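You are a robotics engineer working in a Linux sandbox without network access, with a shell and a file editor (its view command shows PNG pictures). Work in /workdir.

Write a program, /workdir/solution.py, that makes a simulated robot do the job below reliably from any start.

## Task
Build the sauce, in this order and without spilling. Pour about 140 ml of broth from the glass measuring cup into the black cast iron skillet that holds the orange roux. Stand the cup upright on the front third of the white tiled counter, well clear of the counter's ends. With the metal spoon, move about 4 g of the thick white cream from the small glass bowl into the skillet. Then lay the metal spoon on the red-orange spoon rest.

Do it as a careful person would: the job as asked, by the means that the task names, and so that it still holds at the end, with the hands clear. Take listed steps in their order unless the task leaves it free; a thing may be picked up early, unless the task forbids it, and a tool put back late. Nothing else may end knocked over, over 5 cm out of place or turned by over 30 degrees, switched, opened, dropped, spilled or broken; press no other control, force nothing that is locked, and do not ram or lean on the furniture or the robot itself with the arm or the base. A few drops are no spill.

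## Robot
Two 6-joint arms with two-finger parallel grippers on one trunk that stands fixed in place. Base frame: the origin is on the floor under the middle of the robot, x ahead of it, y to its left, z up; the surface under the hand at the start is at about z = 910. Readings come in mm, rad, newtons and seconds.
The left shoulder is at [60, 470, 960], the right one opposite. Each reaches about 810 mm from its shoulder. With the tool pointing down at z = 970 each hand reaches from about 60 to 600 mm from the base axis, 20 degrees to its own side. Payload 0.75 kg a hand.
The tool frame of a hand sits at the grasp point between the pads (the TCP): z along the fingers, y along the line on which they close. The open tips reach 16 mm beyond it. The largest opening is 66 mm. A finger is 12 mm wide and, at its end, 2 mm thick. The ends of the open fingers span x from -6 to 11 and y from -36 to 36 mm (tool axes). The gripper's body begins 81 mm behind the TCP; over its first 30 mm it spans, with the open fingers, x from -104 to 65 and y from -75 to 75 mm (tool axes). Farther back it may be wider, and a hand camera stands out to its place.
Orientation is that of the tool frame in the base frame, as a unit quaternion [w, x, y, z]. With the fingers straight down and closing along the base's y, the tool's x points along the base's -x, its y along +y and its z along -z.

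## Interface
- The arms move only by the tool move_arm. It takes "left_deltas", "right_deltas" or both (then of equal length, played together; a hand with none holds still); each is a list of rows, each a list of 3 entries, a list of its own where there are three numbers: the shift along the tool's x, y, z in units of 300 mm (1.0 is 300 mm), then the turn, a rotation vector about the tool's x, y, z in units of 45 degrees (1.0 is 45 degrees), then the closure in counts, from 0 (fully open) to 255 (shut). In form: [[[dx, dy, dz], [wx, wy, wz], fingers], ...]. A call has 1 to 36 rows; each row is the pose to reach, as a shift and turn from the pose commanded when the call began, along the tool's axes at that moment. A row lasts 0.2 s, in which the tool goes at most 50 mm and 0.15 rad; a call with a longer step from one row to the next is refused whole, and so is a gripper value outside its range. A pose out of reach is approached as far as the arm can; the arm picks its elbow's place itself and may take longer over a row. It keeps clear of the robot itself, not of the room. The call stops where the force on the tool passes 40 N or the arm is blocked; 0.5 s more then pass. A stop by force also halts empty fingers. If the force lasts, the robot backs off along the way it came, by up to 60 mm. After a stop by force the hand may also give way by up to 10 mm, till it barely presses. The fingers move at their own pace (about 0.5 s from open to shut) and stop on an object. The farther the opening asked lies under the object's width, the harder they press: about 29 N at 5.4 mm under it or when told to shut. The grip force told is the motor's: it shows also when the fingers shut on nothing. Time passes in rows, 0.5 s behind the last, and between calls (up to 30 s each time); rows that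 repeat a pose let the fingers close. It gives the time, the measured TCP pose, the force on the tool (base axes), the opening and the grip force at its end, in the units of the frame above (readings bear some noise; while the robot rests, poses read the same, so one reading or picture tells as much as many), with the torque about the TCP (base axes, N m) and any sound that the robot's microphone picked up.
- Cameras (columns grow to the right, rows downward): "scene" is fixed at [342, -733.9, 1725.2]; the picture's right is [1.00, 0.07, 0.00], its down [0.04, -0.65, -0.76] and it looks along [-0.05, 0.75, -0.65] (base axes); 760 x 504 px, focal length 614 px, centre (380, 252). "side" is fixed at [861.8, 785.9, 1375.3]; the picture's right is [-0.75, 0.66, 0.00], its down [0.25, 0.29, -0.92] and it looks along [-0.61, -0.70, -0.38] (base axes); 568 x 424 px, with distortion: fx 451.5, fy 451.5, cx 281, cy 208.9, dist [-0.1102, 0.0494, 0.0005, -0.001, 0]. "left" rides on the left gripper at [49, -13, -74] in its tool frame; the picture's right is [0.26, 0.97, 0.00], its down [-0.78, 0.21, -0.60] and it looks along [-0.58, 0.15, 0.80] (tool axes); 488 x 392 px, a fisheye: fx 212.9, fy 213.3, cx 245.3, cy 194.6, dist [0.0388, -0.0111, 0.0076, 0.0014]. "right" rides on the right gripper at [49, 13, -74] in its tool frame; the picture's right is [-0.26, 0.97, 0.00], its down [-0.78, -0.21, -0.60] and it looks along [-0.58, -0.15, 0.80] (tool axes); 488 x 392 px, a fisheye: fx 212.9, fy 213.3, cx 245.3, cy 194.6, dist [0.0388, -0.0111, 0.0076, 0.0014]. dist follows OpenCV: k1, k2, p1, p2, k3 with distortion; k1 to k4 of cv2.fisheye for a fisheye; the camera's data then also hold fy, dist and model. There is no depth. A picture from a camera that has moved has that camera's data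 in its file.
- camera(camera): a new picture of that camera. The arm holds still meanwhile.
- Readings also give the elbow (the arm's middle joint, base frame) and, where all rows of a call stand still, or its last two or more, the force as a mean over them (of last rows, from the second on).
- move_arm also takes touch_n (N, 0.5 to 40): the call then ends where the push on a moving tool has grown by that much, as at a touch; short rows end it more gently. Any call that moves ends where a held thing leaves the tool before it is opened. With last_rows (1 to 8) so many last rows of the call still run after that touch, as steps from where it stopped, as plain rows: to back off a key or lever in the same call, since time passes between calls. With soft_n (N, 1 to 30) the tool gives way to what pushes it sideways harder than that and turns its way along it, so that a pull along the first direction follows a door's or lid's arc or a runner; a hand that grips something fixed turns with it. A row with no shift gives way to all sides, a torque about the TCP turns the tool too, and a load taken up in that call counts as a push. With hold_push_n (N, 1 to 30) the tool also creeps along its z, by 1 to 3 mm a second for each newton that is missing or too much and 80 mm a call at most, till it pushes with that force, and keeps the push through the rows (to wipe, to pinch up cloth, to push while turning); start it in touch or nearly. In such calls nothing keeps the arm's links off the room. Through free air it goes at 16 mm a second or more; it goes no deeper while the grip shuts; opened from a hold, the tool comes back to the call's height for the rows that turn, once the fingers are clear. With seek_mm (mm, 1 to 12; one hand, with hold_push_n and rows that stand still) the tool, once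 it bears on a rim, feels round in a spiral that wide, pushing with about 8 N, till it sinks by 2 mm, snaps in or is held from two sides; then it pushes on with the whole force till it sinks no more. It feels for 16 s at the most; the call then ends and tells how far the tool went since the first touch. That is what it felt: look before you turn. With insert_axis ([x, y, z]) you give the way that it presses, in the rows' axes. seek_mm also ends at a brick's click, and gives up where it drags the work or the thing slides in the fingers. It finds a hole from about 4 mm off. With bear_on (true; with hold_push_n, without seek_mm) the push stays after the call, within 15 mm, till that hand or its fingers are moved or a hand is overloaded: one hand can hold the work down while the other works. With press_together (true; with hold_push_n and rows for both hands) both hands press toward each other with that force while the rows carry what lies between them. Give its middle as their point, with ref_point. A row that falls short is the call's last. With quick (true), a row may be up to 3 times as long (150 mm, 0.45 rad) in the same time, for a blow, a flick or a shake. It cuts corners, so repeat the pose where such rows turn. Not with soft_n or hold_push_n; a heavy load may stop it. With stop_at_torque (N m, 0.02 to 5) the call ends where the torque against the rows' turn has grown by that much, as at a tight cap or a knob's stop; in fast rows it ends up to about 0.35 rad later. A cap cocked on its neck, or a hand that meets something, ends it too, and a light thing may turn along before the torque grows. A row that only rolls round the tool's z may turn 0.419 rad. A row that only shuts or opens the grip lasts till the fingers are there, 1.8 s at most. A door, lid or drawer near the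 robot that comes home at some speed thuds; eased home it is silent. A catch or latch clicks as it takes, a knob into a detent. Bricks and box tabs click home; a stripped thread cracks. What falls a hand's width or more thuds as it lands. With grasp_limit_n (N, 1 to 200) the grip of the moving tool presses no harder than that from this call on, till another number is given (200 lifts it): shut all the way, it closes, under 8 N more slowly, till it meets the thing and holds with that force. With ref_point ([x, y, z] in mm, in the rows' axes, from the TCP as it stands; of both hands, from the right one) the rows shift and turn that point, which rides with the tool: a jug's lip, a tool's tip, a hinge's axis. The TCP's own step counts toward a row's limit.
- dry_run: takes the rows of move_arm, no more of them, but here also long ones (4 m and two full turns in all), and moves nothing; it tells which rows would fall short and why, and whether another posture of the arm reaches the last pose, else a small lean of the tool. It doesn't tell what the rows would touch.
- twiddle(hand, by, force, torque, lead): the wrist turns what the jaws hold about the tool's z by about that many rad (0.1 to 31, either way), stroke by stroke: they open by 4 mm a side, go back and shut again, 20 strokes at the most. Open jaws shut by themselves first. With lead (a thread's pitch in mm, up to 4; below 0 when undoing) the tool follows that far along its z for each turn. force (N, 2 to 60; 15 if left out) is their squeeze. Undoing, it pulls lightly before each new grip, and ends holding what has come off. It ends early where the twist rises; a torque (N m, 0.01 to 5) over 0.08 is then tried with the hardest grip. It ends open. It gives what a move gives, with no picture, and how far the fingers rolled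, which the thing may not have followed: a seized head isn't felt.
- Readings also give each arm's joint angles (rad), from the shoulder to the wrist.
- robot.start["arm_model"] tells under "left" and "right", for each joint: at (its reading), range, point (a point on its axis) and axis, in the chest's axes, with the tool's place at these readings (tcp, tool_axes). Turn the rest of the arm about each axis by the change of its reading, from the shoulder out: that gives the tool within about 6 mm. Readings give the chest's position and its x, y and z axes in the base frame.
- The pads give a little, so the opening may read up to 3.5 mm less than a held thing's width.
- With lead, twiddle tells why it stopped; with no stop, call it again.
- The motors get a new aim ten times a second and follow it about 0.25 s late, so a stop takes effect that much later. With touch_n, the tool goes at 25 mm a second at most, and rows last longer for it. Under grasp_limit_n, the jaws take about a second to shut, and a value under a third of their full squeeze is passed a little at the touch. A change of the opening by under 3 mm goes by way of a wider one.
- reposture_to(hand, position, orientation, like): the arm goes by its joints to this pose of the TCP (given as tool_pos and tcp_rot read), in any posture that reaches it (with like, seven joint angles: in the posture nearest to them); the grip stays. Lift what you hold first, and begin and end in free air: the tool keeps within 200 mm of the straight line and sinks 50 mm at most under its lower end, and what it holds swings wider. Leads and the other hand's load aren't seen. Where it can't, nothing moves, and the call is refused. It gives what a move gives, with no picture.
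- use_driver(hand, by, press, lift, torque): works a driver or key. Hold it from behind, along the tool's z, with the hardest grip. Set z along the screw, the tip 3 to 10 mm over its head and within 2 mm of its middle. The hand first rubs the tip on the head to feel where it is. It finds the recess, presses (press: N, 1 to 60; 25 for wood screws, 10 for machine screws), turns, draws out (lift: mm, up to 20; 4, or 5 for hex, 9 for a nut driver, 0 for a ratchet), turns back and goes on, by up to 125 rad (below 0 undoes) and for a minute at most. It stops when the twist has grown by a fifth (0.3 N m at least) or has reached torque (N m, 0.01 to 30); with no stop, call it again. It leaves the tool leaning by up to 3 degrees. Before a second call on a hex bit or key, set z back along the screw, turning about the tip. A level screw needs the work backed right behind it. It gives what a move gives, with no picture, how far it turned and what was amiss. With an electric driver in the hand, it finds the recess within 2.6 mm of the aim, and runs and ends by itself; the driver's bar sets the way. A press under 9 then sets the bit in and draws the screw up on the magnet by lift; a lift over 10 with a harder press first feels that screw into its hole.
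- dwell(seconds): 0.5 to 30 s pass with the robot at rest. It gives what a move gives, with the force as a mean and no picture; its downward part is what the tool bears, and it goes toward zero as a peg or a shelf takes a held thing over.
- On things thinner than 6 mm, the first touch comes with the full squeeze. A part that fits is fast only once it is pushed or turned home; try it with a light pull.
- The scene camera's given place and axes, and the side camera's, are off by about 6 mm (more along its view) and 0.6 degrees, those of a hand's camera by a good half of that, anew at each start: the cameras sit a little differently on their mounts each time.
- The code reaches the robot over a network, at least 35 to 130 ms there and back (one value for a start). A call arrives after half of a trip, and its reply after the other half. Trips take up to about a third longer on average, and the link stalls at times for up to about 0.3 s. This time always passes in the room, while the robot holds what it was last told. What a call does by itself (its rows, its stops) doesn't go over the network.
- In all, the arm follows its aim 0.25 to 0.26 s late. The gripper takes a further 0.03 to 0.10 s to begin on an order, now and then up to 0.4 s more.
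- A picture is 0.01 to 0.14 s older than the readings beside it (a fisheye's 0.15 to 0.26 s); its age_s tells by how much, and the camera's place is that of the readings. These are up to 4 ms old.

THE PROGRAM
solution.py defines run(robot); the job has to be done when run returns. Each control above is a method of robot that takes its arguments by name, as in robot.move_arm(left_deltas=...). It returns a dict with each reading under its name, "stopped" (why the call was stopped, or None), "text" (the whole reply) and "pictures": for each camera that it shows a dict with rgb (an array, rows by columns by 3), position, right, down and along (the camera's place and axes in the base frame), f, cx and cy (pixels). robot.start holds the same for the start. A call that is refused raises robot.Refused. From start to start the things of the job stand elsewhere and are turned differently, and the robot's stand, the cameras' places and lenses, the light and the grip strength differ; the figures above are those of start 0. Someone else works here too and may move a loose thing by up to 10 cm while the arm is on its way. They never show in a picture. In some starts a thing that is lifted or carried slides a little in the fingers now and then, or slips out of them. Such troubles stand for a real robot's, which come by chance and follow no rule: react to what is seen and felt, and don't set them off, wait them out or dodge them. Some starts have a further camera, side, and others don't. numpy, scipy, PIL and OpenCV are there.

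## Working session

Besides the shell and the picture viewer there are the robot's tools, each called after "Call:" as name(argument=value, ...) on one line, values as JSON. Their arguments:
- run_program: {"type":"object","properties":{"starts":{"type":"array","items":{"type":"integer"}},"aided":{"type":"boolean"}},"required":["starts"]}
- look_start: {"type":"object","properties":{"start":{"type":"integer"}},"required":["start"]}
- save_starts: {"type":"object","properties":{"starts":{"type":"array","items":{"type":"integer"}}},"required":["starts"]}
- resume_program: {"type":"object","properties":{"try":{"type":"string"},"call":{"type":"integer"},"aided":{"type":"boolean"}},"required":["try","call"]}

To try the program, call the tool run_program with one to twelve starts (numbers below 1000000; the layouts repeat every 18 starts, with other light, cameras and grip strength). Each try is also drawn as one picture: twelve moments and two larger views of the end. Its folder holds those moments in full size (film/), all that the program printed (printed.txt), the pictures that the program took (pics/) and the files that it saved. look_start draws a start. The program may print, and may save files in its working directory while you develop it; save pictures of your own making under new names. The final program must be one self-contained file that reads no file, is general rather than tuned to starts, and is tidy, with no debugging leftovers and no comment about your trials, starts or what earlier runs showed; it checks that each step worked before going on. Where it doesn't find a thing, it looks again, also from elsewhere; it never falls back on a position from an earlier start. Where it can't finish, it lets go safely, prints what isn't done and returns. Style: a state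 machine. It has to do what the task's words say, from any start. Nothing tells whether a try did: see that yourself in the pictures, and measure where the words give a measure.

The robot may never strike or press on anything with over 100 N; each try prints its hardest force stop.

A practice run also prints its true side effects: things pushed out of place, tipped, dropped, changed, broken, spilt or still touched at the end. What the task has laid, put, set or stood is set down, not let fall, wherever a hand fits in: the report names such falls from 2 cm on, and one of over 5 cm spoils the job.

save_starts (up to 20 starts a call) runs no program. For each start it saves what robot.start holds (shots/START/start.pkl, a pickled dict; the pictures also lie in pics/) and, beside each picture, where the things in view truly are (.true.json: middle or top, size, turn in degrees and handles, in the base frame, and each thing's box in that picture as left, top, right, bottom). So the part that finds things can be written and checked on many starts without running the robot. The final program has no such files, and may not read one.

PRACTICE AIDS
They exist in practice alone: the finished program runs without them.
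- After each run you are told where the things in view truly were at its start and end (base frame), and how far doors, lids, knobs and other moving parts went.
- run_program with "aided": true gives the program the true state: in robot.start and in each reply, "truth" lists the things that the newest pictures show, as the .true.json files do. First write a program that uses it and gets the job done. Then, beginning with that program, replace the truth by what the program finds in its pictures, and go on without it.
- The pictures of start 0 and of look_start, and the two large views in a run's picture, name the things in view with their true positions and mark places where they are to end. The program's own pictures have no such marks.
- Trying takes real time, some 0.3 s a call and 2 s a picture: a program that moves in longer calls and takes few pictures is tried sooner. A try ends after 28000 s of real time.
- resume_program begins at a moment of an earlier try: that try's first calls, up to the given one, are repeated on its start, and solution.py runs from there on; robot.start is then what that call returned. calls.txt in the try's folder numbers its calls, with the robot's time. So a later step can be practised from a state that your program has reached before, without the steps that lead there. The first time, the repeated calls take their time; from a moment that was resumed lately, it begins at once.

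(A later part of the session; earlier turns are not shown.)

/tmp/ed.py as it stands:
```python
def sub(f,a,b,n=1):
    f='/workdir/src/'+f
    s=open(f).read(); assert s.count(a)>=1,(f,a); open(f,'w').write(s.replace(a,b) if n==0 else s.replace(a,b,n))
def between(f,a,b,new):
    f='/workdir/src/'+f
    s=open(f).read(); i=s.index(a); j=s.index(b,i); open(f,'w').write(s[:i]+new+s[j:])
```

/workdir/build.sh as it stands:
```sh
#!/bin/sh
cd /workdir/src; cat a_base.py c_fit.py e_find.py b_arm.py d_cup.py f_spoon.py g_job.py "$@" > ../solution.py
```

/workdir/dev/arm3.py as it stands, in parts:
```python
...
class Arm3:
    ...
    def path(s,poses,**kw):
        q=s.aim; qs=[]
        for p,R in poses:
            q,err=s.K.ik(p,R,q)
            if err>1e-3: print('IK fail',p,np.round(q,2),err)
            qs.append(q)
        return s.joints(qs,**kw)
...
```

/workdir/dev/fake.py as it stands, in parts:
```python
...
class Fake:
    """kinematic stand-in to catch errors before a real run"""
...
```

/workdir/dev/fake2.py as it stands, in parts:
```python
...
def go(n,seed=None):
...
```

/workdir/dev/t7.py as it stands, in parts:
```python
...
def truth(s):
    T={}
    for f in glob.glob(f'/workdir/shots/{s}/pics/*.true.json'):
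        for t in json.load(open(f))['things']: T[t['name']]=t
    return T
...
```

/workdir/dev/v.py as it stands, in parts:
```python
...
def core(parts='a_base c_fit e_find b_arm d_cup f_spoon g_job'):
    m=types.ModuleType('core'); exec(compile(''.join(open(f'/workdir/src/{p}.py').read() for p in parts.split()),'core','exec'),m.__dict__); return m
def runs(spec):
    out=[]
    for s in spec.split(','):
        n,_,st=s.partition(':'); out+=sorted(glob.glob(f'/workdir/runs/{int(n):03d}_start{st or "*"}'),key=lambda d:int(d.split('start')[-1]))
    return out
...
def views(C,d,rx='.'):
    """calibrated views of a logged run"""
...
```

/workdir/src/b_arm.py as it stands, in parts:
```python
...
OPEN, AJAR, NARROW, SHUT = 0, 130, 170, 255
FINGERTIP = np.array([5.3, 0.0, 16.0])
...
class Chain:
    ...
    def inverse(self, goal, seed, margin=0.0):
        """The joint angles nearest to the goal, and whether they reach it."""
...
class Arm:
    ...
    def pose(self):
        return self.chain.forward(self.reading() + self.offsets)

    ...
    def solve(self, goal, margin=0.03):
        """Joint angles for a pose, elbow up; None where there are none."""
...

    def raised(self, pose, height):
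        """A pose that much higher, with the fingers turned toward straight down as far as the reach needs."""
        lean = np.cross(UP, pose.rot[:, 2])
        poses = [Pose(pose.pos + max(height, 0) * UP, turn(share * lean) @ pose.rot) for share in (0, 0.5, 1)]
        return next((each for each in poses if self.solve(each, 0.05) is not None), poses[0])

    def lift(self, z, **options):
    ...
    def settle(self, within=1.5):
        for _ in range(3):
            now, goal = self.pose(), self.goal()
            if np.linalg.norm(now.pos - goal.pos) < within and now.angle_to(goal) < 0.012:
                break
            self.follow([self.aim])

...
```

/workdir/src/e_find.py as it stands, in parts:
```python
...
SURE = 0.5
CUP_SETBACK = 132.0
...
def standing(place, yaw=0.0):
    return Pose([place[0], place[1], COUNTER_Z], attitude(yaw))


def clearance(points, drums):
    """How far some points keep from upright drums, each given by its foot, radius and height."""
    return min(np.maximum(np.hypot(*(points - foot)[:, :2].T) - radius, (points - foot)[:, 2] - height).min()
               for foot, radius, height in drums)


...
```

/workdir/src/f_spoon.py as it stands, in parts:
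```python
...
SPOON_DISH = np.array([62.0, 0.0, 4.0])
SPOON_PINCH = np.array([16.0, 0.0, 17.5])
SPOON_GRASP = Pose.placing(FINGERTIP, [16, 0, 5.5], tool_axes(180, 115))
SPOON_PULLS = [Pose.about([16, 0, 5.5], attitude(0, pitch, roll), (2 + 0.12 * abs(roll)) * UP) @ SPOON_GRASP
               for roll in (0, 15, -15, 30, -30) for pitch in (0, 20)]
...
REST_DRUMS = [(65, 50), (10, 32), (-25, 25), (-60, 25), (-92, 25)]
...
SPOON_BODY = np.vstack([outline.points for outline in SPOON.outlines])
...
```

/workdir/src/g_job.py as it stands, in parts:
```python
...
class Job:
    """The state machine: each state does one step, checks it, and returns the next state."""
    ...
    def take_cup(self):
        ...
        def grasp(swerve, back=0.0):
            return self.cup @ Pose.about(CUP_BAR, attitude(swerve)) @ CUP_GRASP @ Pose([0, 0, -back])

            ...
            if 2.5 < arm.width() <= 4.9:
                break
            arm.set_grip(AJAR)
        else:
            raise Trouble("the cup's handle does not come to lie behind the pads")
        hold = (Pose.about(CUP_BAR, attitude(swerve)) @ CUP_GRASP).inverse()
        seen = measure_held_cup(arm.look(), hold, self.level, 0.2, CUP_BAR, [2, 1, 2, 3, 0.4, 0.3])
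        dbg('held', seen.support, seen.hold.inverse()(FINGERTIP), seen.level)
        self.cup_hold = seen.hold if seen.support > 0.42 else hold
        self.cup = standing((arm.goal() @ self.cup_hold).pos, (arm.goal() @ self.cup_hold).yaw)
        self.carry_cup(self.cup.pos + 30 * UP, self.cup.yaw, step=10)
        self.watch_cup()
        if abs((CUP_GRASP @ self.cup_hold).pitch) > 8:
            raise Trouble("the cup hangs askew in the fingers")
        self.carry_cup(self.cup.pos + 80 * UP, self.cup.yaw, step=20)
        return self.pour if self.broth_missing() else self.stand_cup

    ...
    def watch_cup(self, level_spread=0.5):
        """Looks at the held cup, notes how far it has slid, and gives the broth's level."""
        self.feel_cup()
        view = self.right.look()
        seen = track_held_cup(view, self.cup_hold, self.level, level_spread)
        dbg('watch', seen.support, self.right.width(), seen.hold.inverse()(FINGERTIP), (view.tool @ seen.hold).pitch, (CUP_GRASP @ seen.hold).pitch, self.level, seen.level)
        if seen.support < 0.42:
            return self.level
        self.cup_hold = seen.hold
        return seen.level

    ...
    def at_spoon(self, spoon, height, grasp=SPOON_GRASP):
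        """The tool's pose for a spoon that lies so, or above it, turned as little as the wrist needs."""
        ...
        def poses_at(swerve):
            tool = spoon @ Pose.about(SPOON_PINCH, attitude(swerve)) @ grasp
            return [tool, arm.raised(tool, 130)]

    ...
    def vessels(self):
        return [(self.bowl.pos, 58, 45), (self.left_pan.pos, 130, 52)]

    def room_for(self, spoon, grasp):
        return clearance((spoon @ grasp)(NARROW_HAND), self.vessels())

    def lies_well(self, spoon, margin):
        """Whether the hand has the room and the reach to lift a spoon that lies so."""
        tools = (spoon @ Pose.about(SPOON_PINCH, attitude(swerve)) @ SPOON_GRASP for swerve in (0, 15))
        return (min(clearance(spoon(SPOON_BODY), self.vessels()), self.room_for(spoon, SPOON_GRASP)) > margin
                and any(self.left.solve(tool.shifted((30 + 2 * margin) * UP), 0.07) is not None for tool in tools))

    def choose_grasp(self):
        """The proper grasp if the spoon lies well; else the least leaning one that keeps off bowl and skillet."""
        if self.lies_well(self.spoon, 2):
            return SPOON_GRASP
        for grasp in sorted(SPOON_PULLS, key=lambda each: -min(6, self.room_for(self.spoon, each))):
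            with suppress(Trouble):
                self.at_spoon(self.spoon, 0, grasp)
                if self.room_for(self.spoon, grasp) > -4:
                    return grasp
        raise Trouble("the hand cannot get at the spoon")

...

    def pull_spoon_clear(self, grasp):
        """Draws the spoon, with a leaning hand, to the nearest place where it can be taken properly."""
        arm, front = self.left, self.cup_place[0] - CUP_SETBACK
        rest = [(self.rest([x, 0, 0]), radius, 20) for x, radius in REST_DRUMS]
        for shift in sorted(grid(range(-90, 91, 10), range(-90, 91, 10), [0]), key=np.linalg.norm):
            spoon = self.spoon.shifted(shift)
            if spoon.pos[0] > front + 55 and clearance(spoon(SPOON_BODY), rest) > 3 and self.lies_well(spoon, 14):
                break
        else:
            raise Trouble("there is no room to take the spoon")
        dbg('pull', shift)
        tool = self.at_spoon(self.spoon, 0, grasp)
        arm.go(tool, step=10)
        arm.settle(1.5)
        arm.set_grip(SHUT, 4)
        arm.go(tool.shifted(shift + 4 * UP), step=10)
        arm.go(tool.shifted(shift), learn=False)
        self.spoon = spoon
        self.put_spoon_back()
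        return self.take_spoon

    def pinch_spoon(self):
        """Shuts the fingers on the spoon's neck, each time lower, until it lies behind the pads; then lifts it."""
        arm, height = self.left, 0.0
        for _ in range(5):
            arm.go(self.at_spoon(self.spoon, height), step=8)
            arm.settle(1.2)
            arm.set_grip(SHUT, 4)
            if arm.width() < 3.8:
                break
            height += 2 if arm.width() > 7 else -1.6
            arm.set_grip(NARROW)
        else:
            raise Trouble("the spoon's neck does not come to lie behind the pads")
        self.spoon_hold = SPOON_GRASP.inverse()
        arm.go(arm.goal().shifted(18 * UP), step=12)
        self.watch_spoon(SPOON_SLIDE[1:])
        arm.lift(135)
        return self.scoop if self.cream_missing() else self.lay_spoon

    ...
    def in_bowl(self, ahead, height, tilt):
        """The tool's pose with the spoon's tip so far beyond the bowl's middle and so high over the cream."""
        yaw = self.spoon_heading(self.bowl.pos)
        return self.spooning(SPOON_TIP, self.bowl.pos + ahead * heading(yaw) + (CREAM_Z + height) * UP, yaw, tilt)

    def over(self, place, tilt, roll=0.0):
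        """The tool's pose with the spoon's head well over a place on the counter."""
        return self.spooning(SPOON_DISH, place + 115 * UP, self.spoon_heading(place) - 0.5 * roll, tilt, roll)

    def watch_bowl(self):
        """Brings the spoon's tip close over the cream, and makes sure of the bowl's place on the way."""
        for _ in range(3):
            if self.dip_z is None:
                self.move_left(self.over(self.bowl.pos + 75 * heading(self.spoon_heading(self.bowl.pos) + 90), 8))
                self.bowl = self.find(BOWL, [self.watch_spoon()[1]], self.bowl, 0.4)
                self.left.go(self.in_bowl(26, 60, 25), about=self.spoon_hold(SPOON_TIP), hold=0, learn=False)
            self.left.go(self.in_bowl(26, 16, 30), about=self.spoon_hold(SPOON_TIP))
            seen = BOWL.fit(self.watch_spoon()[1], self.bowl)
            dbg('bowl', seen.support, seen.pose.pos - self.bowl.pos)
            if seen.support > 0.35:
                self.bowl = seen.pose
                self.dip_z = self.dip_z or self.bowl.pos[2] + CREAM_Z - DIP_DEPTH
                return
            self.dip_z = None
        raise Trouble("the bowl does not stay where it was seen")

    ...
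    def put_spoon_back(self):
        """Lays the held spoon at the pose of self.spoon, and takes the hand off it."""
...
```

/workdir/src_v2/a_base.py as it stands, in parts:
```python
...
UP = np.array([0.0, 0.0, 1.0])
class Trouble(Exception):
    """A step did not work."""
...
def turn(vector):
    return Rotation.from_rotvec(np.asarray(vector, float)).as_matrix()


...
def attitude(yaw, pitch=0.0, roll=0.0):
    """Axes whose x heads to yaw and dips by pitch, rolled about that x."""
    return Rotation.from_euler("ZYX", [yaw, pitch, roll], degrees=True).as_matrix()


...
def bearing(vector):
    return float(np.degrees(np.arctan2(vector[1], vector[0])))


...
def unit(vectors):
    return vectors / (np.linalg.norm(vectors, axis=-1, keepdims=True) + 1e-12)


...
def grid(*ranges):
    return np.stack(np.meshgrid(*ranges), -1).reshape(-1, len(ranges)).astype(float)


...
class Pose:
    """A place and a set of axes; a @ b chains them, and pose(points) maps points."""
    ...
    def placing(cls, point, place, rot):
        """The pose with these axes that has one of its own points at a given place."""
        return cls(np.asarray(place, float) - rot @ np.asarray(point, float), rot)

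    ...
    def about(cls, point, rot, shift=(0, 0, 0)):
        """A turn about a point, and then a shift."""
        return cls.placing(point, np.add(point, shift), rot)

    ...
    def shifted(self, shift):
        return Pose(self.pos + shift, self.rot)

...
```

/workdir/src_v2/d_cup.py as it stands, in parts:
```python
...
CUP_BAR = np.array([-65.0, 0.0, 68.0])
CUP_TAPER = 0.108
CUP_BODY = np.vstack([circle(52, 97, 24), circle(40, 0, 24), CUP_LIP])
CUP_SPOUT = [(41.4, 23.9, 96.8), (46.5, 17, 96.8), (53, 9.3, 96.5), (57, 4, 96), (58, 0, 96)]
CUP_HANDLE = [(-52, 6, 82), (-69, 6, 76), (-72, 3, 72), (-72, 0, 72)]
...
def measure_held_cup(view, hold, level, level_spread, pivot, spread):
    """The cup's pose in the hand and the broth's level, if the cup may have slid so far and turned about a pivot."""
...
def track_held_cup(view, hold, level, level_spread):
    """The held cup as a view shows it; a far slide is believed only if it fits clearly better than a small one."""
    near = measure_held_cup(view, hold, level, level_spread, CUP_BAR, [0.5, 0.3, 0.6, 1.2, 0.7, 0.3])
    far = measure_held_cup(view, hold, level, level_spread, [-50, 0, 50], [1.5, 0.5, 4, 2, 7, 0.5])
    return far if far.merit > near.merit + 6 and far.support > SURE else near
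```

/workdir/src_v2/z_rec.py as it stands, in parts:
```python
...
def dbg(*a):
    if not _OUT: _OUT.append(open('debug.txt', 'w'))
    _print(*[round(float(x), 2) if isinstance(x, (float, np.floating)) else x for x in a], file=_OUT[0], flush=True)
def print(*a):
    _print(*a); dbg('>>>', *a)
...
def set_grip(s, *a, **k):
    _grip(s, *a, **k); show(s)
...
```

```bash
cd /workdir/dev; cat t30.py; cat v.py | head -70
```

```text
from v import *
C=core()
for d in runs(sys.argv[1]):
    for v in views(C,d,'r:.*watch_cup'):
        j=v.e['job']; hold=C.Pose(*j['cup_hold']); level=j['level']; tilt=(v.tool@hold).pitch
        ls=3 if tilt>40 else 1 if 'put_cup' in v.e['tag'] else .5
        a=C.measure_held_cup(v,hold,level,ls,C.CUP_BAR,[0.6,0.3,0.8,1.5,1.5,0.3]); b=C.measure_held_cup(v,hold,level,ls,[-50,0,50],[1.5,.5,4,2,7,.5])
        c=C.measure_held_cup(v,hold,level,ls*1.5,C.CUP_BAR,[0.4,0.3,0.5,1.,.6,0.3])
        print(v.name[:10].ljust(10),'true',v.truth['measuring cup']['tilt'],'w',v.e['width'],f'prior {tilt:.1f} L{level:.1f}',*[f"| {(v.tool@h.hold).pitch:5.1f} L{h.level:.1f} s{h.support:.2f} m{h.merit:.0f}" for h in(a,b,c)])
import sys,glob,re,pickle,numpy as np,cv2,types
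from PIL import Image
np.set_printoptions(suppress=True,linewidth=220,precision=2)
def core(parts='a_base c_fit e_find b_arm d_cup f_spoon g_job'):
    m=types.ModuleType('core'); exec(compile(''.join(open(f'/workdir/src/{p}.py').read() for p in parts.split()),'core','exec'),m.__dict__); return m
def runs(spec):
    out=[]
    for s in spec.split(','):
        n,_,st=s.partition(':'); out+=sorted(glob.glob(f'/workdir/runs/{int(n):03d}_start{st or "*"}'),key=lambda d:int(d.split('start')[-1]))
    return out
def load(d): return pickle.load(open(d+'/log.pkl','rb'))
def pics(d,rx='.'):
    P=[e for e in load(d) if e['kind']=='camera']
    for i,e in enumerate(P): e['i']=i; e['pic']=e['r']['pictures'][e['kw']['camera']]; e['run']=d.split('/')[-1]
    return [e for e in P if re.search(rx,e['kw']['camera'][0]+':'+e['tag'])]
def label(im,t,c=(0,255,0)):
    im=np.ascontiguousarray(np.clip(im,0,255).astype(np.uint8))
    if im.ndim==2: im=np.dstack([im]*3)
    cv2.putText(im,t,(3,13),0,.45,c); return im
def tile(ims,cols,out='/workdir/dev/m1.png'):
    h=max(i.shape[0] for i in ims); w=max(i.shape[1] for i in ims)
    W=np.zeros((h*((len(ims)+cols-1)//cols),w*cols,3),np.uint8)
    for k,i in enumerate(ims): W[(k//cols)*h:(k//cols)*h+i.shape[0],(k%cols)*w:(k%cols)*w+i.shape[1]]=i
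    Image.fromarray(W).save(out)
if __name__=='__main__':
    ims=[]; sc=float(sys.argv[4])
    for d in runs(sys.argv[1]):
        for e in pics(d,sys.argv[2]):
            im=e['pic']['rgb']
            if len(sys.argv)>5: x0,y0,x1,y1=map(int,sys.argv[5:9]); im=im[y0:y1,x0:x1]
            ims.append(label(cv2.resize(im,None,fx=sc,fy=sc,interpolation=cv2.INTER_CUBIC if sc>1 else cv2.INTER_AREA),f"{e['run'].split('start')[-1]}/{e['i']} {e['tag']}"))
    tile(ims,int(sys.argv[3]))
def draw(edges,values,scale=2,box=None,t=''):
    v=edges[0].view; im=cv2.resize(np.clip(v.rgb,0,255).astype(np.uint8),None,fx=scale,fy=scale,interpolation=cv2.INTER_CUBIC)
    for e in edges:
        n,f,vis,w=e.search(values,2); p=e.pixels(values); near=np.abs(((p-f)*n).sum(1))<1.2
        for a,vi,ww,ne in zip(p,vis,w,near):
            if np.abs(a).max()<2000: cv2.circle(im,tuple(np.round(((a+.5)*scale-.5)*16).astype(int)),16,(0,200,0) if vi and ww>.5 and ne else (0,0,255) if vi else (255,0,255),-1,cv2.LINE_AA,4)
    if box is not None:
        x0,y0,x1,y1=[int(b*scale) for b in box]; im=im[max(y0,0):y1,max(x0,0):x1]
    return label(im,t,(0,160,0))
class _R: pass
def views(C,d,rx='.'):
    """calibrated views of a logged run"""
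    import os
    L=load(d); P=pics(d); s=int(d.split('start')[-1])
    r=_R(); r.start=pickle.load(open(d+'/start.pkl','rb')) if os.path.exists(d+'/start.pkl') else pickle.load(open(f'/workdir/shots/{s}/start.pkl','rb'))
    arms={h:C.Arm(r,h) for h in('left','right')}; out=[]
    def mk(e):
        a=arms[e['side']]; a.reply={e['side']+'_width':e['width']}; v=C.View(e['pic'],e['reading']); a.place(v); v.e=e; v.name=f"{s}/{e['i']} {e['tag']}"; v.arm=a; v.truth=e['truth']; return v
    f=d+'/cal.pkl'
    if os.path.exists(f):
        for h,(o,p,R) in pickle.load(open(f,'rb')).items(): arms[h].offsets=o; arms[h].mount=C.Pose(p,R)
    else:
        for h,a in arms.items():
            S=[mk(e) for e in P if e['side']==h and (e['tag'].lower()=='survey' or ('023_' in d and e['i'] in(10,11,18,19,23,26,28)))]
            if S:
                fm=C.fit_mount; C.fit_mount=lambda V,m:fm([v for v in V if v.e['tag'].lower()=='survey'],m); pl=a.place
                def place(v): a.reply={h+'_width':v.e['width']}; pl(v)
                a.place=place; a.calibrate(S); C.fit_mount=fm; a.place=pl
        pickle.dump({h:(a.offsets,a.mount.pos,a.mount.rot) for h,a in arms.items()},open(f,'wb'))
    return [mk(e) for e in P if re.search(rx,e['side'][0]+':'+e['tag'])]
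```

```bash
cd /workdir/dev; cat > t44.py <<'E'
from v import *
C=core()
for d in runs(sys.argv[1]):
    for v in views(C,d,'r:.*watch_cup'):
        if 'let_go' in v.e['tag']: continue
        j=v.e['job']; hold=C.Pose(*j['cup_hold']); level=j['level']; tilt=(v.tool@hold).pitch
        ls=3 if tilt>38 else 2 if 'put_cup' in v.e['tag'] else .5
        a=C.measure_held_cup(v,hold,level,ls,C.CUP_BAR,[0.5,0.3,0.6,1.2,0.7,0.3]); b=C.measure_held_cup(v,hold,level,ls,[-50,0,50],[1.5,.5,4,2,7,.5])
        true=v.truth['measuring cup']['tilt']
        if abs(true-abs(tilt))>2.2 or b.merit>a.merit+4 or a.support<.42:
            print(v.e['run'],v.name[:22].ljust(22),'true',true,'w',v.e['width'],f'prior {tilt:.1f} L{level:.1f}',*[f"| {(v.tool@h.hold).pitch:5.1f} L{h.level:.1f} s{h.support:.2f} m{h.merit:.0f}" for h in(a,b)],flush=True)
E
time python t44.py 35,36,39,40
```

```text
035_start6 6/20 pour.watch_cup    true 21 w 4.3 prior 21.2 L73.7 |  21.5 L73.6 s0.53 m36 |  22.9 L73.6 s0.61 m40
035_start10 10/21 pour.watch_cup   true 47 w 4.8 prior 44.1 L52.0 |  44.0 L50.1 s0.39 m29 |  46.7 L51.6 s0.47 m37
035_start10 10/22 pour.watch_cup   true 50 w 4.5 prior 47.6 L46.1 |  47.5 L44.6 s0.45 m33 |  51.5 L46.1 s0.52 m40
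035_start10 10/23 stand_cup.put_cu true 2 w 4.8 prior -0.5 L46.1 |   0.1 L43.1 s0.66 m63 |   3.6 L45.0 s0.79 m71
035_start11 11/21 pour.watch_cup   true 44 w 4.3 prior 44.4 L51.4 |  44.2 L53.4 s0.56 m37 |  45.0 L50.9 s0.68 m43
035_start11 11/31 pour.watch_cup   true 44 w 4.3 prior 40.2 L48.5 |  40.4 L45.2 s0.53 m34 |  44.4 L45.4 s0.67 m40
035_start11 11/33 stand_cup.put_cu true 3 w 4.6 prior -0.2 L46.4 |   0.1 L45.6 s0.56 m53 |   4.6 L48.7 s0.80 m64
035_start11 11/40 pour.watch_cup   true 78 w 11.0 prior 42.1 L48.8 |  42.1 L48.9 s0.03 m3 |  38.7 L48.9 s0.03 m4
035_start11 11/41 pour.watch_cup   true 78 w 9.6 prior 45.1 L48.8 |  45.3 L48.8 s0.00 m3 |  48.7 L48.8 s0.00 m4
035_start11 11/42 pour.watch_cup   true 78 w 9.6 prior 45.7 L48.8 |  45.8 L48.8 s0.00 m2 |  47.7 L48.8 s0.02 m5
035_start11 11/43 pour.watch_cup   true 78 w 9.6 prior 46.9 L47.3 |  47.0 L47.3 s0.00 m2 |  49.3 L47.3 s0.00 m4
035_start11 11/44 pour.watch_cup   true 79 w 9.6 prior 47.5 L46.3 |  47.7 L46.1 s0.02 m2 |  50.2 L46.4 s0.01 m4
035_start13 13/21 pour.watch_cup   true 45 w 4.4 prior 44.6 L51.2 |  44.7 L53.6 s0.66 m45 |  45.6 L51.9 s0.76 m52
035_start14 14/20 pour.watch_cup   true 23 w 4.4 prior 22.2 L72.5 |  22.2 L72.4 s0.60 m41 |  23.4 L72.4 s0.68 m49
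035_start14 14/21 pour.watch_cup   true 45 w 4.4 prior 45.4 L49.8 |  45.8 L51.7 s0.42 m32 |  46.2 L52.5 s0.43 m33
035_start15 15/20 pour.watch_cup   true 22 w 4.5 prior 21.4 L73.3 |  21.3 L73.3 s0.49 m32 |  21.3 L73.1 s0.52 m39
035_start15 15/21 pour.watch_cup   true 45 w 4.5 prior 44.8 L50.9 |  44.9 L50.9 s0.58 m39 |  46.5 L51.6 s0.66 m45
035_start15 15/22 pour.watch_cup   true 48 w 4.5 prior 47.3 L46.7 |  47.4 L46.9 s0.55 m39 |  49.7 L48.4 s0.64 m45
035_start15 15/23 pour.watch_cup   true 48 w 4.5 prior 48.2 L45.0 |  48.3 L45.2 s0.60 m40 |  50.6 L45.9 s0.65 m47
035_start22 22/21 pour.watch_cup   true 45 w 4.6 prior 45.0 L50.6 |  45.2 L53.5 s0.41 m29 |  46.5 L54.0 s0.51 m35
035_start22 22/22 pour.watch_cup   true 48 w 4.6 prior 49.6 L42.5 |  49.5 L48.0 s0.53 m37 |  49.2 L46.6 s0.61 m43
035_start25 25/21 pour.watch_cup   true 45 w 4.4 prior 44.3 L51.6 |  44.3 L53.0 s0.45 m37 |  46.4 L53.4 s0.55 m42
035_start25 25/24 stand_cup.put_cu true 6 w 4.4 prior -0.4 L44.7 |   0.7 L40.2 s0.50 m57 |   5.6 L44.9 s0.83 m77
035_start27 27/20 pour.watch_cup   true 22 w 4.4 prior 21.5 L73.1 |  21.6 L73.0 s0.42 m30 |  23.5 L72.9 s0.50 m35
035_start27 27/24 stand_cup.put_cu true 2 w 4.4 prior -0.3 L44.4 |   0.3 L43.2 s0.63 m66 |   3.9 L45.1 s0.77 m72
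036_start14 14/20 pour.watch_cup   true 26 w 4.6 prior 22.0 L72.7 |  22.8 L72.5 s0.42 m26 |  29.6 L72.3 s0.73 m48
036_start14 14/21 pour.watch_cup   true 42 w 4.6 prior 45.4 L49.9 |  45.2 L53.2 s0.38 m24 |  49.3 L49.8 s0.32 m30
036_start14 14/22 pour.watch_cup   true 44 w 4.6 prior 47.1 L47.0 |  47.1 L52.0 s0.40 m22 |  50.6 L45.7 s0.38 m29
036_start14 14/23 pour.watch_cup   true 45 w 4.6 prior 47.8 L45.8 |  47.9 L50.1 s0.41 m26 |  45.1 L49.0 s0.48 m33
036_start14 14/31 pour.watch_cup   true 40 w 4.4 prior 39.3 L50.3 |  39.5 L50.0 s0.47 m33 |  41.3 L51.8 s0.54 m37
036_start19 19/21 pour.watch_cup   true 45 w 4.4 prior 44.6 L51.2 |  44.6 L53.8 s0.52 m40 |  46.0 L52.9 s0.64 m48
036_start22 22/18 take_cup.watch_c true 2 w 4.6 prior 2.2 L73.3 |   2.3 L73.4 s0.66 m55 |   1.9 L73.6 s0.70 m59
036_start26 26/21 pour.watch_cup   true 45 w 4.5 prior 44.8 L50.7 |  45.0 L52.7 s0.51 m37 |  46.7 L52.8 s0.63 m41
036_start30 30/20 pour.watch_cup   true 25 w 4.4 prior 21.4 L72.9 |  22.3 L72.6 s0.32 m23 |  27.0 L72.9 s0.51 m34
036_start30 30/21 pour.watch_cup   true 43 w 4.4 prior 45.4 L49.9 |  45.3 L54.4 s0.64 m44 |  45.7 L54.1 s0.65 m44
036_start30 30/22 pour.watch_cup   true 45 w 4.4 prior 47.9 L45.6 |  47.8 L49.1 s0.62 m42 |  48.2 L49.0 s0.67 m45
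036_start30 30/24 stand_cup.put_cu true 3 w 4.4 prior -0.6 L45.1 |  -0.3 L44.7 s0.56 m56 |   1.8 L45.8 s0.79 m71
039_start2 2/20 pour.watch_cup    true 21 w 4.3 prior 21.0 L73.8 |  21.4 L73.5 s0.53 m35 |  23.0 L73.5 s0.69 m43
039_start14 14/20 pour.watch_cup   true 22 w 4.4 prior 22.0 L72.8 |  21.9 L72.5 s0.64 m44 |  23.5 L72.5 s0.71 m51
039_start15 15/18 take_cup.watch_c true 3 w 4.5 prior 2.4 L73.2 |   2.8 L73.1 s0.54 m39 |   4.1 L73.1 s0.61 m44
039_start15 15/20 pour.watch_cup   true 22 w 4.5 prior 21.3 L73.2 |  21.1 L73.0 s0.55 m35 |  21.9 L73.0 s0.62 m44
039_start21 21/20 pour.watch_cup   true 22 w 4.5 prior 21.8 L73.0 |  21.8 L72.9 s0.41 m31 |  22.9 L72.8 s0.42 m31
039_start22 22/20 pour.watch_cup   true 27 w 4.6 prior 21.3 L73.5 |  21.5 L73.5 s0.24 m19 |  28.1 L73.4 s0.62 m41
039_start25 25/20 pour.watch_cup   true 26 w 4.4 prior 20.9 L73.7 |  20.8 L73.7 s0.20 m22 |  25.6 L73.7 s0.47 m38
039_start26 26/18 take_cup.watch_c true 3 w 4.3 prior 2.5 L73.2 |   2.9 L73.0 s0.53 m36 |   4.0 L73.0 s0.59 m40
039_start27 27/20 pour.watch_cup   true 27 w 4.8 prior 21.7 L73.2 |  22.7 L73.0 s0.15 m16 |  31.2 L72.7 s0.53 m33
039_start30 30/20 pour.watch_cup   true 24 w 4.4 prior 21.1 L73.1 |  21.9 L72.8 s0.30 m22 |  25.7 L73.1 s0.45 m32
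040_start2 2/21 pour.watch_cup    true 45 w 4.3 prior 44.8 L50.8 |  45.1 L54.0 s0.58 m36 |  45.8 L51.3 s0.64 m42
040_start2 2/24 stand_cup.put_cup true 1 w 4.3 prior -0.4 L45.2 |  -1.1 L46.1 s0.71 m61 |  -1.9 L44.8 s0.77 m66
040_start10 10/20 pour.watch_cup   true 24 w 4.8 prior 21.1 L73.8 |  22.3 L73.5 s0.46 m31 |  25.3 L73.7 s0.57 m45
040_start10 10/21 pour.watch_cup   true 44 w 4.8 prior 44.4 L51.4 |  44.4 L54.1 s0.42 m34 |  44.4 L54.0 s0.42 m34
040_start14 14/20 pour.watch_cup   true 26 w 4.6 prior 21.7 L72.6 |  22.6 L72.4 s0.48 m31 |  27.9 L72.3 s0.63 m46
040_start14 14/21 pour.watch_cup   true 43 w 4.6 prior 45.4 L49.8 |  45.5 L52.9 s0.35 m25 |  48.0 L47.1 s0.30 m27
040_start14 14/22 pour.watch_cup   true 45 w 4.6 prior 47.4 L46.4 |  47.6 L49.5 s0.46 m30 |  48.2 L50.4 s0.49 m32
040_start14 14/24 pour.watch_cup   true 47 w 4.6 prior 49.4 L42.9 |  49.5 L45.6 s0.50 m32 |  50.2 L46.4 s0.52 m34
040_start14 14/25 stand_cup.put_cu true 3 w 4.6 prior -0.6 L45.6 |  -0.9 L48.6 s0.78 m70 |  -1.8 L47.9 s0.79 m72
040_start21 21/20 pour.watch_cup   true 28 w 4.8 prior 21.8 L72.9 |  22.2 L73.0 s0.21 m20 |  27.7 L73.0 s0.42 m31
040_start21 21/21 pour.watch_cup   true 51 w 4.8 prior 45.0 L50.6 |  45.8 L41.9 s0.45 m21 |  50.8 L51.0 s0.11 m35
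040_start21 21/22 stand_cup.put_cu true 5 w 4.8 prior -0.6 L41.9 |   0.2 L38.5 s0.64 m64 |   3.7 L41.4 s0.81 m74
040_start26 26/21 pour.watch_cup   true 46 w 4.5 prior 45.1 L50.3 |  45.6 L51.6 s0.60 m41 |  47.7 L51.4 s0.69 m45
040_start30 30/21 pour.watch_cup   true 50 w 4.4 prior 44.9 L50.6 |  45.1 L41.3 s0.39 m23 |  51.2 L42.4 s0.71 m41
040_start30 30/22 stand_cup.put_cu true 3 w 4.7 prior -0.4 L42.4 |  -0.1 L40.6 s0.54 m52 |   2.2 L42.1 s0.79 m68
real	0m47.729s
user	1m22.284s
sys	0m1.039s
```

```bash
cd /workdir/dev; cat > /tmp/e3.py <<'E'
import sys; sys.path.insert(0,'/workdir/dev')
from ed import *
sub('d_cup.py','far.merit > near.merit + 6 and far.support > SURE','far.merit > near.merit + 6 and far.support > HELD_SURE')
sub('d_cup.py','CUP_TAPER = 0.108\n','CUP_TAPER = 0.108\nHELD_SURE = 0.4\n')
sub('g_job.py','seen.support > 0.42','seen.support > HELD_SURE')
sub('g_job.py','seen.support < 0.42','seen.support < HELD_SURE')
between('f_spoon.py','SPOON_PULLS =','SPOON_SLIDE','''SPOON_PULLS = [Pose.placing(FINGERTIP, [x, 0, z + 0.12 * abs(roll)], attitude(0, pitch, roll) @ SPOON_GRASP.rot)
               for roll in (0, 15, -15, 30, -30) for x, z in ((16, 7.5), (-22, 5.5), (-45, 4.3)) for pitch in (0, 20)]
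''')
sub('g_job.py','tool = spoon @ Pose.about(SPOON_PINCH, attitude(swerve)) @ grasp','tool = spoon @ Pose.about(grasp(FINGERTIP), attitude(swerve)) @ grasp')
sub('g_job.py','''else the least leaning one that keeps off bowl and skillet."""''','''else one to pull it by that keeps off bowl and skillet."""''')
between('g_job.py','    def pull_spoon_clear','    def pinch_spoon','''    def pull_spoon_clear(self, grasp):
        """Draws the spoon over the counter to the nearest place where it can be taken properly."""
        arm, front = self.left, self.cup_place[0] - CUP_SETBACK
        tool, radial = self.at_spoon(self.spoon, 0, grasp), self.spoon.pos - arm.chain.shoulder
        rest = [(self.rest([x, 0, 0]), radius, 20) for x, radius in REST_DRUMS]
        for shift in sorted(grid(range(-90, 91, 10), range(-90, 91, 10), [0]), key=np.linalg.norm):
            pull = Pose.about(self.spoon.pos, attitude(bearing(radial + shift) - bearing(radial)), shift)
            spoon = pull @ self.spoon
            if (spoon.pos[0] > front + 55 and clearance(spoon(SPOON_BODY), rest) > 3 and self.lies_well(spoon, 14)
                    and arm.chain.inverse(pull @ tool, arm.aim, 0.02)[1]):
                break
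        else:
            raise Trouble("there is no room to take the spoon")
        dbg('pull', shift)
        arm.go(tool, step=10)
        arm.settle(1.5)
        arm.set_grip(SHUT, 4)
        arm.go((pull @ tool).shifted(3 * UP), step=10)
        arm.go(pull @ tool, learn=False)
        self.spoon = spoon
        self.put_spoon_back()
        return self.take_spoon

''')
E
python /tmp/e3.py; cd ..; ./build.sh z_rec.py; cd dev; (python fake2.py r 0 54 > /tmp/f1.txt &  sed 's#/tmp#/tmp/fk2#' fake2.py > /tmp/fake2b.py; mkdir -p /tmp/fk2; python /tmp/fake2b.py r 54 108 > /tmp/f2.txt; wait); cat /tmp/f1.txt /tmp/f2.txt | grep -c pull; cat /tmp/f1.txt /tmp/f2.txt | grep -v '\[\]$' | cut -c1-330; cat /tmp/f1.txt /tmp/f2.txt | wc -l
```

```text
22
8 27 [342. 316.] 75 roll -17  time 199 calls 154 cpu 2 ['take_spoon: there is no room to take the spoon', 'take_spoon: there is no room to take the spoon', 'take_spoon: there is no room to take the spoon', 'take_spoon: there is no room to take the spoon', 'take_spoon: there is no room to take the spoon', 'Not done: the cream is 
108
```

```bash
cd /workdir/dev; python fake2.py r 26 27 >/dev/null; grep -E "lying|take_spoon" /tmp/debug.txt | sed -E 's/err .* w 3.2//' | head -8 | cut -c1-200; cat > t45.py <<'E'
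import sys,os; sys.path.insert(0,'/workdir'); sys.path.insert(0,'/workdir/dev')
from fake import Fake,np
os.chdir('/tmp'); import solution as C
R=Fake(8); j=C.Job(R); arm=j.left
j.bowl=C.standing([399,310]); j.left_pan=C.standing([362,12]); j.rest=C.standing([342,500],1); j.spoon=C.standing([342,316],75)
g=j.choose_grasp(); print(C.SPOON_PULLS.index(g), [round(j.room_for(j.spoon,e)) for e in C.SPOON_PULLS])
tool=j.at_spoon(j.spoon,0,g); arm.aim=arm.solve(j.at_spoon(j.spoon,45,g)); print(arm.aim, arm.solve(tool))
radial=j.spoon.pos-arm.chain.shoulder
rest=[(j.rest([x,0,0]),r,20) for x,r in C.REST_DRUMS]
for shift in ([-40,0,0],[-50,0,0],[-60,0,0],[-50,-30,0],[-50,20,0],[-30,-60,0],[-40,-90,0]):
    pull=C.Pose.about(j.spoon.pos,C.attitude(C.bearing(radial+shift)-C.bearing(radial)),shift); s=pull@j.spoon
    print(shift,round(C.clearance(s(C.SPOON_BODY),rest)),round(C.clearance(s(C.SPOON_BODY),j.vessels())),round(j.room_for(s,C.SPOON_GRASP)),j.lies_well(s,14),arm.chain.inverse(pull@tool,arm.aim,.02))
E
python t45.py
```

```text
   #68 t=92.2 w0 l take_spoon.look_at_spoon.move_left aim [ 321.6  263.5 1058.5]  q [ 1.05 -0.16  1.9  -0.68  1.42 -0.55] ([255.0, 311.0, 919.0], 84.0, 0, 910.0)
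   #69 t=93.4 w0 l take_spoon.look_at_spoon.move_left aim [ 321.6  263.5 1058.5]  q [ 1.05 -0.16  1.9  -0.68  1.42 -0.55] ([255.0, 311.0, 919.0], 84.0, 0, 910.0)
   [pic 26 call 70 left take_spoon.look_at_spoon] ([255.0, 311.0, 919.0], 84.0, 0, 910.0)
lying 130 1 [342.21 316.5  910.  ] 74.97 [399. 310. 910.] 8.27 29
   #71 t=95.0 w0 l take_spoon.<genexpr>.look_at_spoon.move_left aim [321.6 263.5 973.5]  q [ 1.05 -0.08  2.11 -0.73  1.19 -0.36] ([255.0, 311.0, 919.0], 84.0, 0, 910.0)
   [pic 27 call 72 left take_spoon.<genexpr>.look_at_spoon] ([255.0, 311.0, 919.0], 84.0, 0, 910.0)
lying 45 1 [342.21 316.5  910.  ] 74.97 [399. 310. 910.] 8.27 29
   #88 t=117.6 w0 l take_spoon.look_at_spoon.move_left aim [ 321.6  263.5 1058.5]  q [ 1.05 -0.16  1.9  -0.68  1.42 -0.55] ([255.0, 311.0, 919.0], 84.0, 0, 910.0)
28 [-25, -24, -16, -20, -2, -10, -29, -27, -22, -24, -5, -13, -21, -20, -12, -16, 3, -6, -32, -29, -26, -28, -6, -11, -17, -16, -6, -10, 9, 0]
[ 1.05 -0.07  2.11 -0.73  1.2  -0.36] [ 1.05  0.01  2.18 -0.78  1.08 -0.24]
[-40, 0, 0] 65 22 0 False (array([ 1.18, -0.08,  2.29, -0.77,  1.1 , -0.18]), np.True_)
[-50, 0, 0] 68 29 5 False (array([ 1.22, -0.1 ,  2.31, -0.76,  1.11, -0.17]), np.True_)
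[-60, 0, 0] 70 36 11 False (array([ 1.26, -0.12,  2.33, -0.76,  1.12, -0.15]), np.True_)
[-50, -30, 0] 98 10 9 False (array([ 1.27, -0.06,  2.26, -0.77,  1.1 , -0.2 ]), np.True_)
[-50, 20, 0] 48 44 6 False (array([ 1.18, -0.13,  2.34, -0.76,  1.12, -0.15]), np.True_)
[-30, -60, 0] 119 -20 13 False (array([ 1.24,  0.03,  2.15, -0.78,  1.08, -0.25]), np.True_)
[-40, -90, 0] 152 -14 19 False (array([ 1.3 ,  0.06,  2.11, -0.78,  1.07, -0.27]), np.True_)
```

```bash
cd /workdir/dev; python - <<'E'
import sys; sys.path.insert(0,'/workdir/dev')
from ed import *
sub('g_job.py','''            if (spoon.pos[0] > front + 55 and clearance(spoon(SPOON_BODY), rest) > 3 and self.lies_well(spoon, 14)
                    and arm.chain.inverse(pull @ tool, arm.aim, 0.02)[1]):''','''            if (spoon([[-35, 0, 0], SPOON_DISH])[:, 0].min() > front + 25 and clearance(spoon(SPOON_BODY), rest) > 3
                    and self.lies_well(spoon, 12) and arm.chain.inverse(pull @ tool, arm.aim, 0.02)[1]):''')
E
cd ..; ./build.sh z_rec.py; cd dev; python fake2.py r 26 27;  (python fake2.py r 108 150 > /tmp/f1.txt &  python /tmp/fake2b.py r 150 192 > /tmp/f2.txt; wait); cat /tmp/f1.txt /tmp/f2.txt | grep -c pull; cat /tmp/f1.txt /tmp/f2.txt | grep -v '\[\]$' | cut -c1-330
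```

```text
8 27 [342. 316.] 75 roll -17 pull time 172 calls 119 cpu 2 []
16
16 149 [312. 168.] 8 roll -17  time 254 calls 194 cpu 3 ['scoop: the left arm cannot reach [ 379.   71. 1031.]', 'while letting go: the left arm cannot reach [ 376.   75. 1041.]', 'while letting go: the left arm cannot reach [ 376.   75. 1041.]', 'while letting go: the left arm cannot reach [ 376.   75. 1041.]', 'scoop: the left
```

```bash
cd /workdir/dev; cat > t46.py <<'E'
import sys,os; sys.path.insert(0,'/workdir'); sys.path.insert(0,'/workdir/dev')
from fake import Fake,np
os.chdir('/tmp'); import solution as C
R=Fake(16); j=C.Job(R); arm=j.left
for bowl in ([430,60],[445,40],[470,10]):
  j.bowl=C.standing(bowl)
  for hr,hp in ((-17,0),(-6,0),(0,0),(0,-3),(0,4),(6,0),(17,0)):
    j.spoon_hold=C.SPOON_GRASP.inverse()@C.Pose.about(C.SPOON_PINCH,C.attitude(0,hp,hr)); out=[]
    for off in (34,26,18,10,0):
        j.spoon_heading=lambda p:C.bearing(p-arm.chain.shoulder)+off
        qs=[arm.solve(p,0) for p in (j.in_bowl(26,60,25),j.in_bowl(26,16,30),j.in_bowl(30,35,22),j.in_bowl(33,76,-14),j.over(j.bowl.pos,-8))]
        if any(q is None for q in qs): out.append(f'{off}: X'); continue
        qs=np.array(qs); out.append(f'{off}: q3 {qs[:,2].min():.2f} q5 {qs[:,4].max():.2f} q6 {qs[:,5].min():.2f}..{qs[:,5].max():.2f}')
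    print(bowl,hr,hp,' | '.join(out))
E
python t46.py
```

```text
[430, 60] -17 0 34: q3 0.32 q5 2.13 q6 -2.65..-2.02 | 26: q3 0.57 q5 1.98 q6 -2.77..-2.12 | 18: q3 0.70 q5 1.90 q6 -2.91..-2.23 | 10: q3 0.80 q5 1.82 q6 -3.04..-2.38 | 0: X
[430, 60] -6 0 34: q3 0.66 q5 1.89 q6 -2.54..-1.99 | 26: q3 0.73 q5 1.84 q6 -2.69..-2.14 | 18: q3 0.79 q5 1.82 q6 -2.83..-2.32 | 10: q3 0.82 q5 1.79 q6 -2.98..-2.55 | 0: X
[430, 60] 0 0 34: q3 0.78 q5 1.78 q6 -2.51..-1.99 | 26: q3 0.82 q5 1.76 q6 -2.65..-2.17 | 18: q3 0.84 q5 1.76 q6 -2.80..-2.40 | 10: q3 0.85 q5 1.76 q6 -2.95..-2.69 | 0: X
[430, 60] 0 -3 34: q3 0.68 q5 1.86 q6 -2.51..-2.06 | 26: q3 0.72 q5 1.85 q6 -2.66..-2.24 | 18: q3 0.74 q5 1.85 q6 -2.81..-2.47 | 10: q3 0.75 q5 1.86 q6 -2.96..-2.75 | 0: X
[430, 60] 0 4 34: q3 0.89 q5 1.68 q6 -2.50..-1.88 | 26: q3 0.93 q5 1.66 q6 -2.65..-2.05 | 18: q3 0.96 q5 1.65 q6 -2.80..-2.28 | 10: q3 0.97 q5 1.64 q6 -2.95..-2.60 | 0: X
[430, 60] 6 0 34: q3 0.89 q5 1.67 q6 -2.48..-2.00 | 26: q3 0.90 q5 1.68 q6 -2.63..-2.22 | 18: q3 0.90 q5 1.70 q6 -2.78..-2.52 | 10: q3 0.89 q5 1.73 q6 -2.94..-2.87 | 0: X
[430, 60] 17 0 34: q3 1.08 q5 1.49 q6 -2.47..-2.07 | 26: q3 1.06 q5 1.54 q6 -2.64..-2.43 | 18: q3 1.02 q5 1.59 q6 -2.87..-2.76 | 10: X | 0: X
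[445, 40] -17 0 34: X | 26: X | 18: X | 10: X | 0: X
[445, 40] -6 0 34: X | 26: X | 18: q3 0.41 q5 1.99 q6 -2.85..-2.35 | 10: q3 0.50 q5 1.93 q6 -3.00..-2.58 | 0: X
[445, 40] 0 0 34: q3 0.42 q5 1.94 q6 -2.50..-2.03 | 26: q3 0.50 q5 1.91 q6 -2.65..-2.21 | 18: q3 0.53 q5 1.90 q6 -2.80..-2.43 | 10: q3 0.55 q5 1.89 q6 -2.95..-2.72 | 0: X
[445, 40] 0 -3 34: X | 26: X | 18: q3 0.22 q5 2.10 q6 -2.80..-2.50 | 10: q3 0.26 q5 2.08 q6 -2.95..-2.76 | 0: X
[445, 40] 0 4 34: q3 0.63 q5 1.79 q6 -2.50..-1.93 | 26: q3 0.69 q5 1.76 q6 -2.65..-2.09 | 18: q3 0.72 q5 1.75 q6 -2.80..-2.32 | 10: q3 0.74 q5 1.74 q6 -2.95..-2.63 | 0: X
[445, 40] 6 0 34: q3 0.63 q5 1.78 q6 -2.47..-2.04 | 26: q3 0.65 q5 1.80 q6 -2.62..-2.26 | 18: q3 0.64 q5 1.82 q6 -2.78..-2.54 | 10: q3 0.62 q5 1.85 q6 -2.94..-2.88 | 0: X
[445, 40] 17 0 34: q3 0.89 q5 1.56 q6 -2.46..-2.10 | 26: q3 0.86 q5 1.61 q6 -2.62..-2.45 | 18: q3 0.81 q5 1.68 q6 -2.86..-2.73 | 10: X | 0: X
[470, 10] -17 0 34: X | 26: X | 18: X | 10: X | 0: X
[470, 10] -6 0 34: X | 26: X | 18: X | 10: X | 0: X
[470, 10] 0 0 34: X | 26: X | 18: X | 10: X | 0: X
[470, 10] 0 -3 34: X | 26: X | 18: X | 10: X | 0: X
[470, 10] 0 4 34: X | 26: X | 18: X | 10: X | 0: X
[470, 10] 6 0 34: X | 26: X | 18: X | 10: X | 0: X
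[470, 10] 17 0 34: q3 0.35 q5 1.80 q6 -2.43..-2.16 | 26: X | 18: X | 10: X | 0: X
```

```bash
cd /workdir/dev; python - <<'E'
import sys; sys.path.insert(0,'/workdir/dev')
from ed import *
between('b_arm.py','    def raised(self','        return next((each for each in poses','''    def raised(self, pose, height):
        """A pose that much higher, with the fingers more upright and the hand drawn in as far as the reach needs."""
        lean, inward = np.cross(UP, pose.rot[:, 2]), unit((self.chain.shoulder - pose.pos) * [1, 1, 0])
        poses = [Pose(pose.pos + max(height, 0) * (UP + slant * inward), turn(share * lean) @ pose.rot)
                 for share, slant in ((0, 0), (0.5, 0), (1, 0), (1, 0.4))]
''')
sub('g_job.py','self.in_bowl(26, 60, 25)','self.in_bowl(26, 58, 18)')
E
cd ..; ./build.sh z_rec.py; cd dev; python fake2.py r 142 143; (python fake2.py > /tmp/f1.txt &  python /tmp/fake2b.py r 192 216 > /tmp/f2.txt; wait); cat /tmp/f1.txt /tmp/f2.txt | grep -v '\[\]$' | cut -c1-330
```

```text
16 149 [312. 168.] 8 roll -17  time 147 calls 103 cpu 1 []
```

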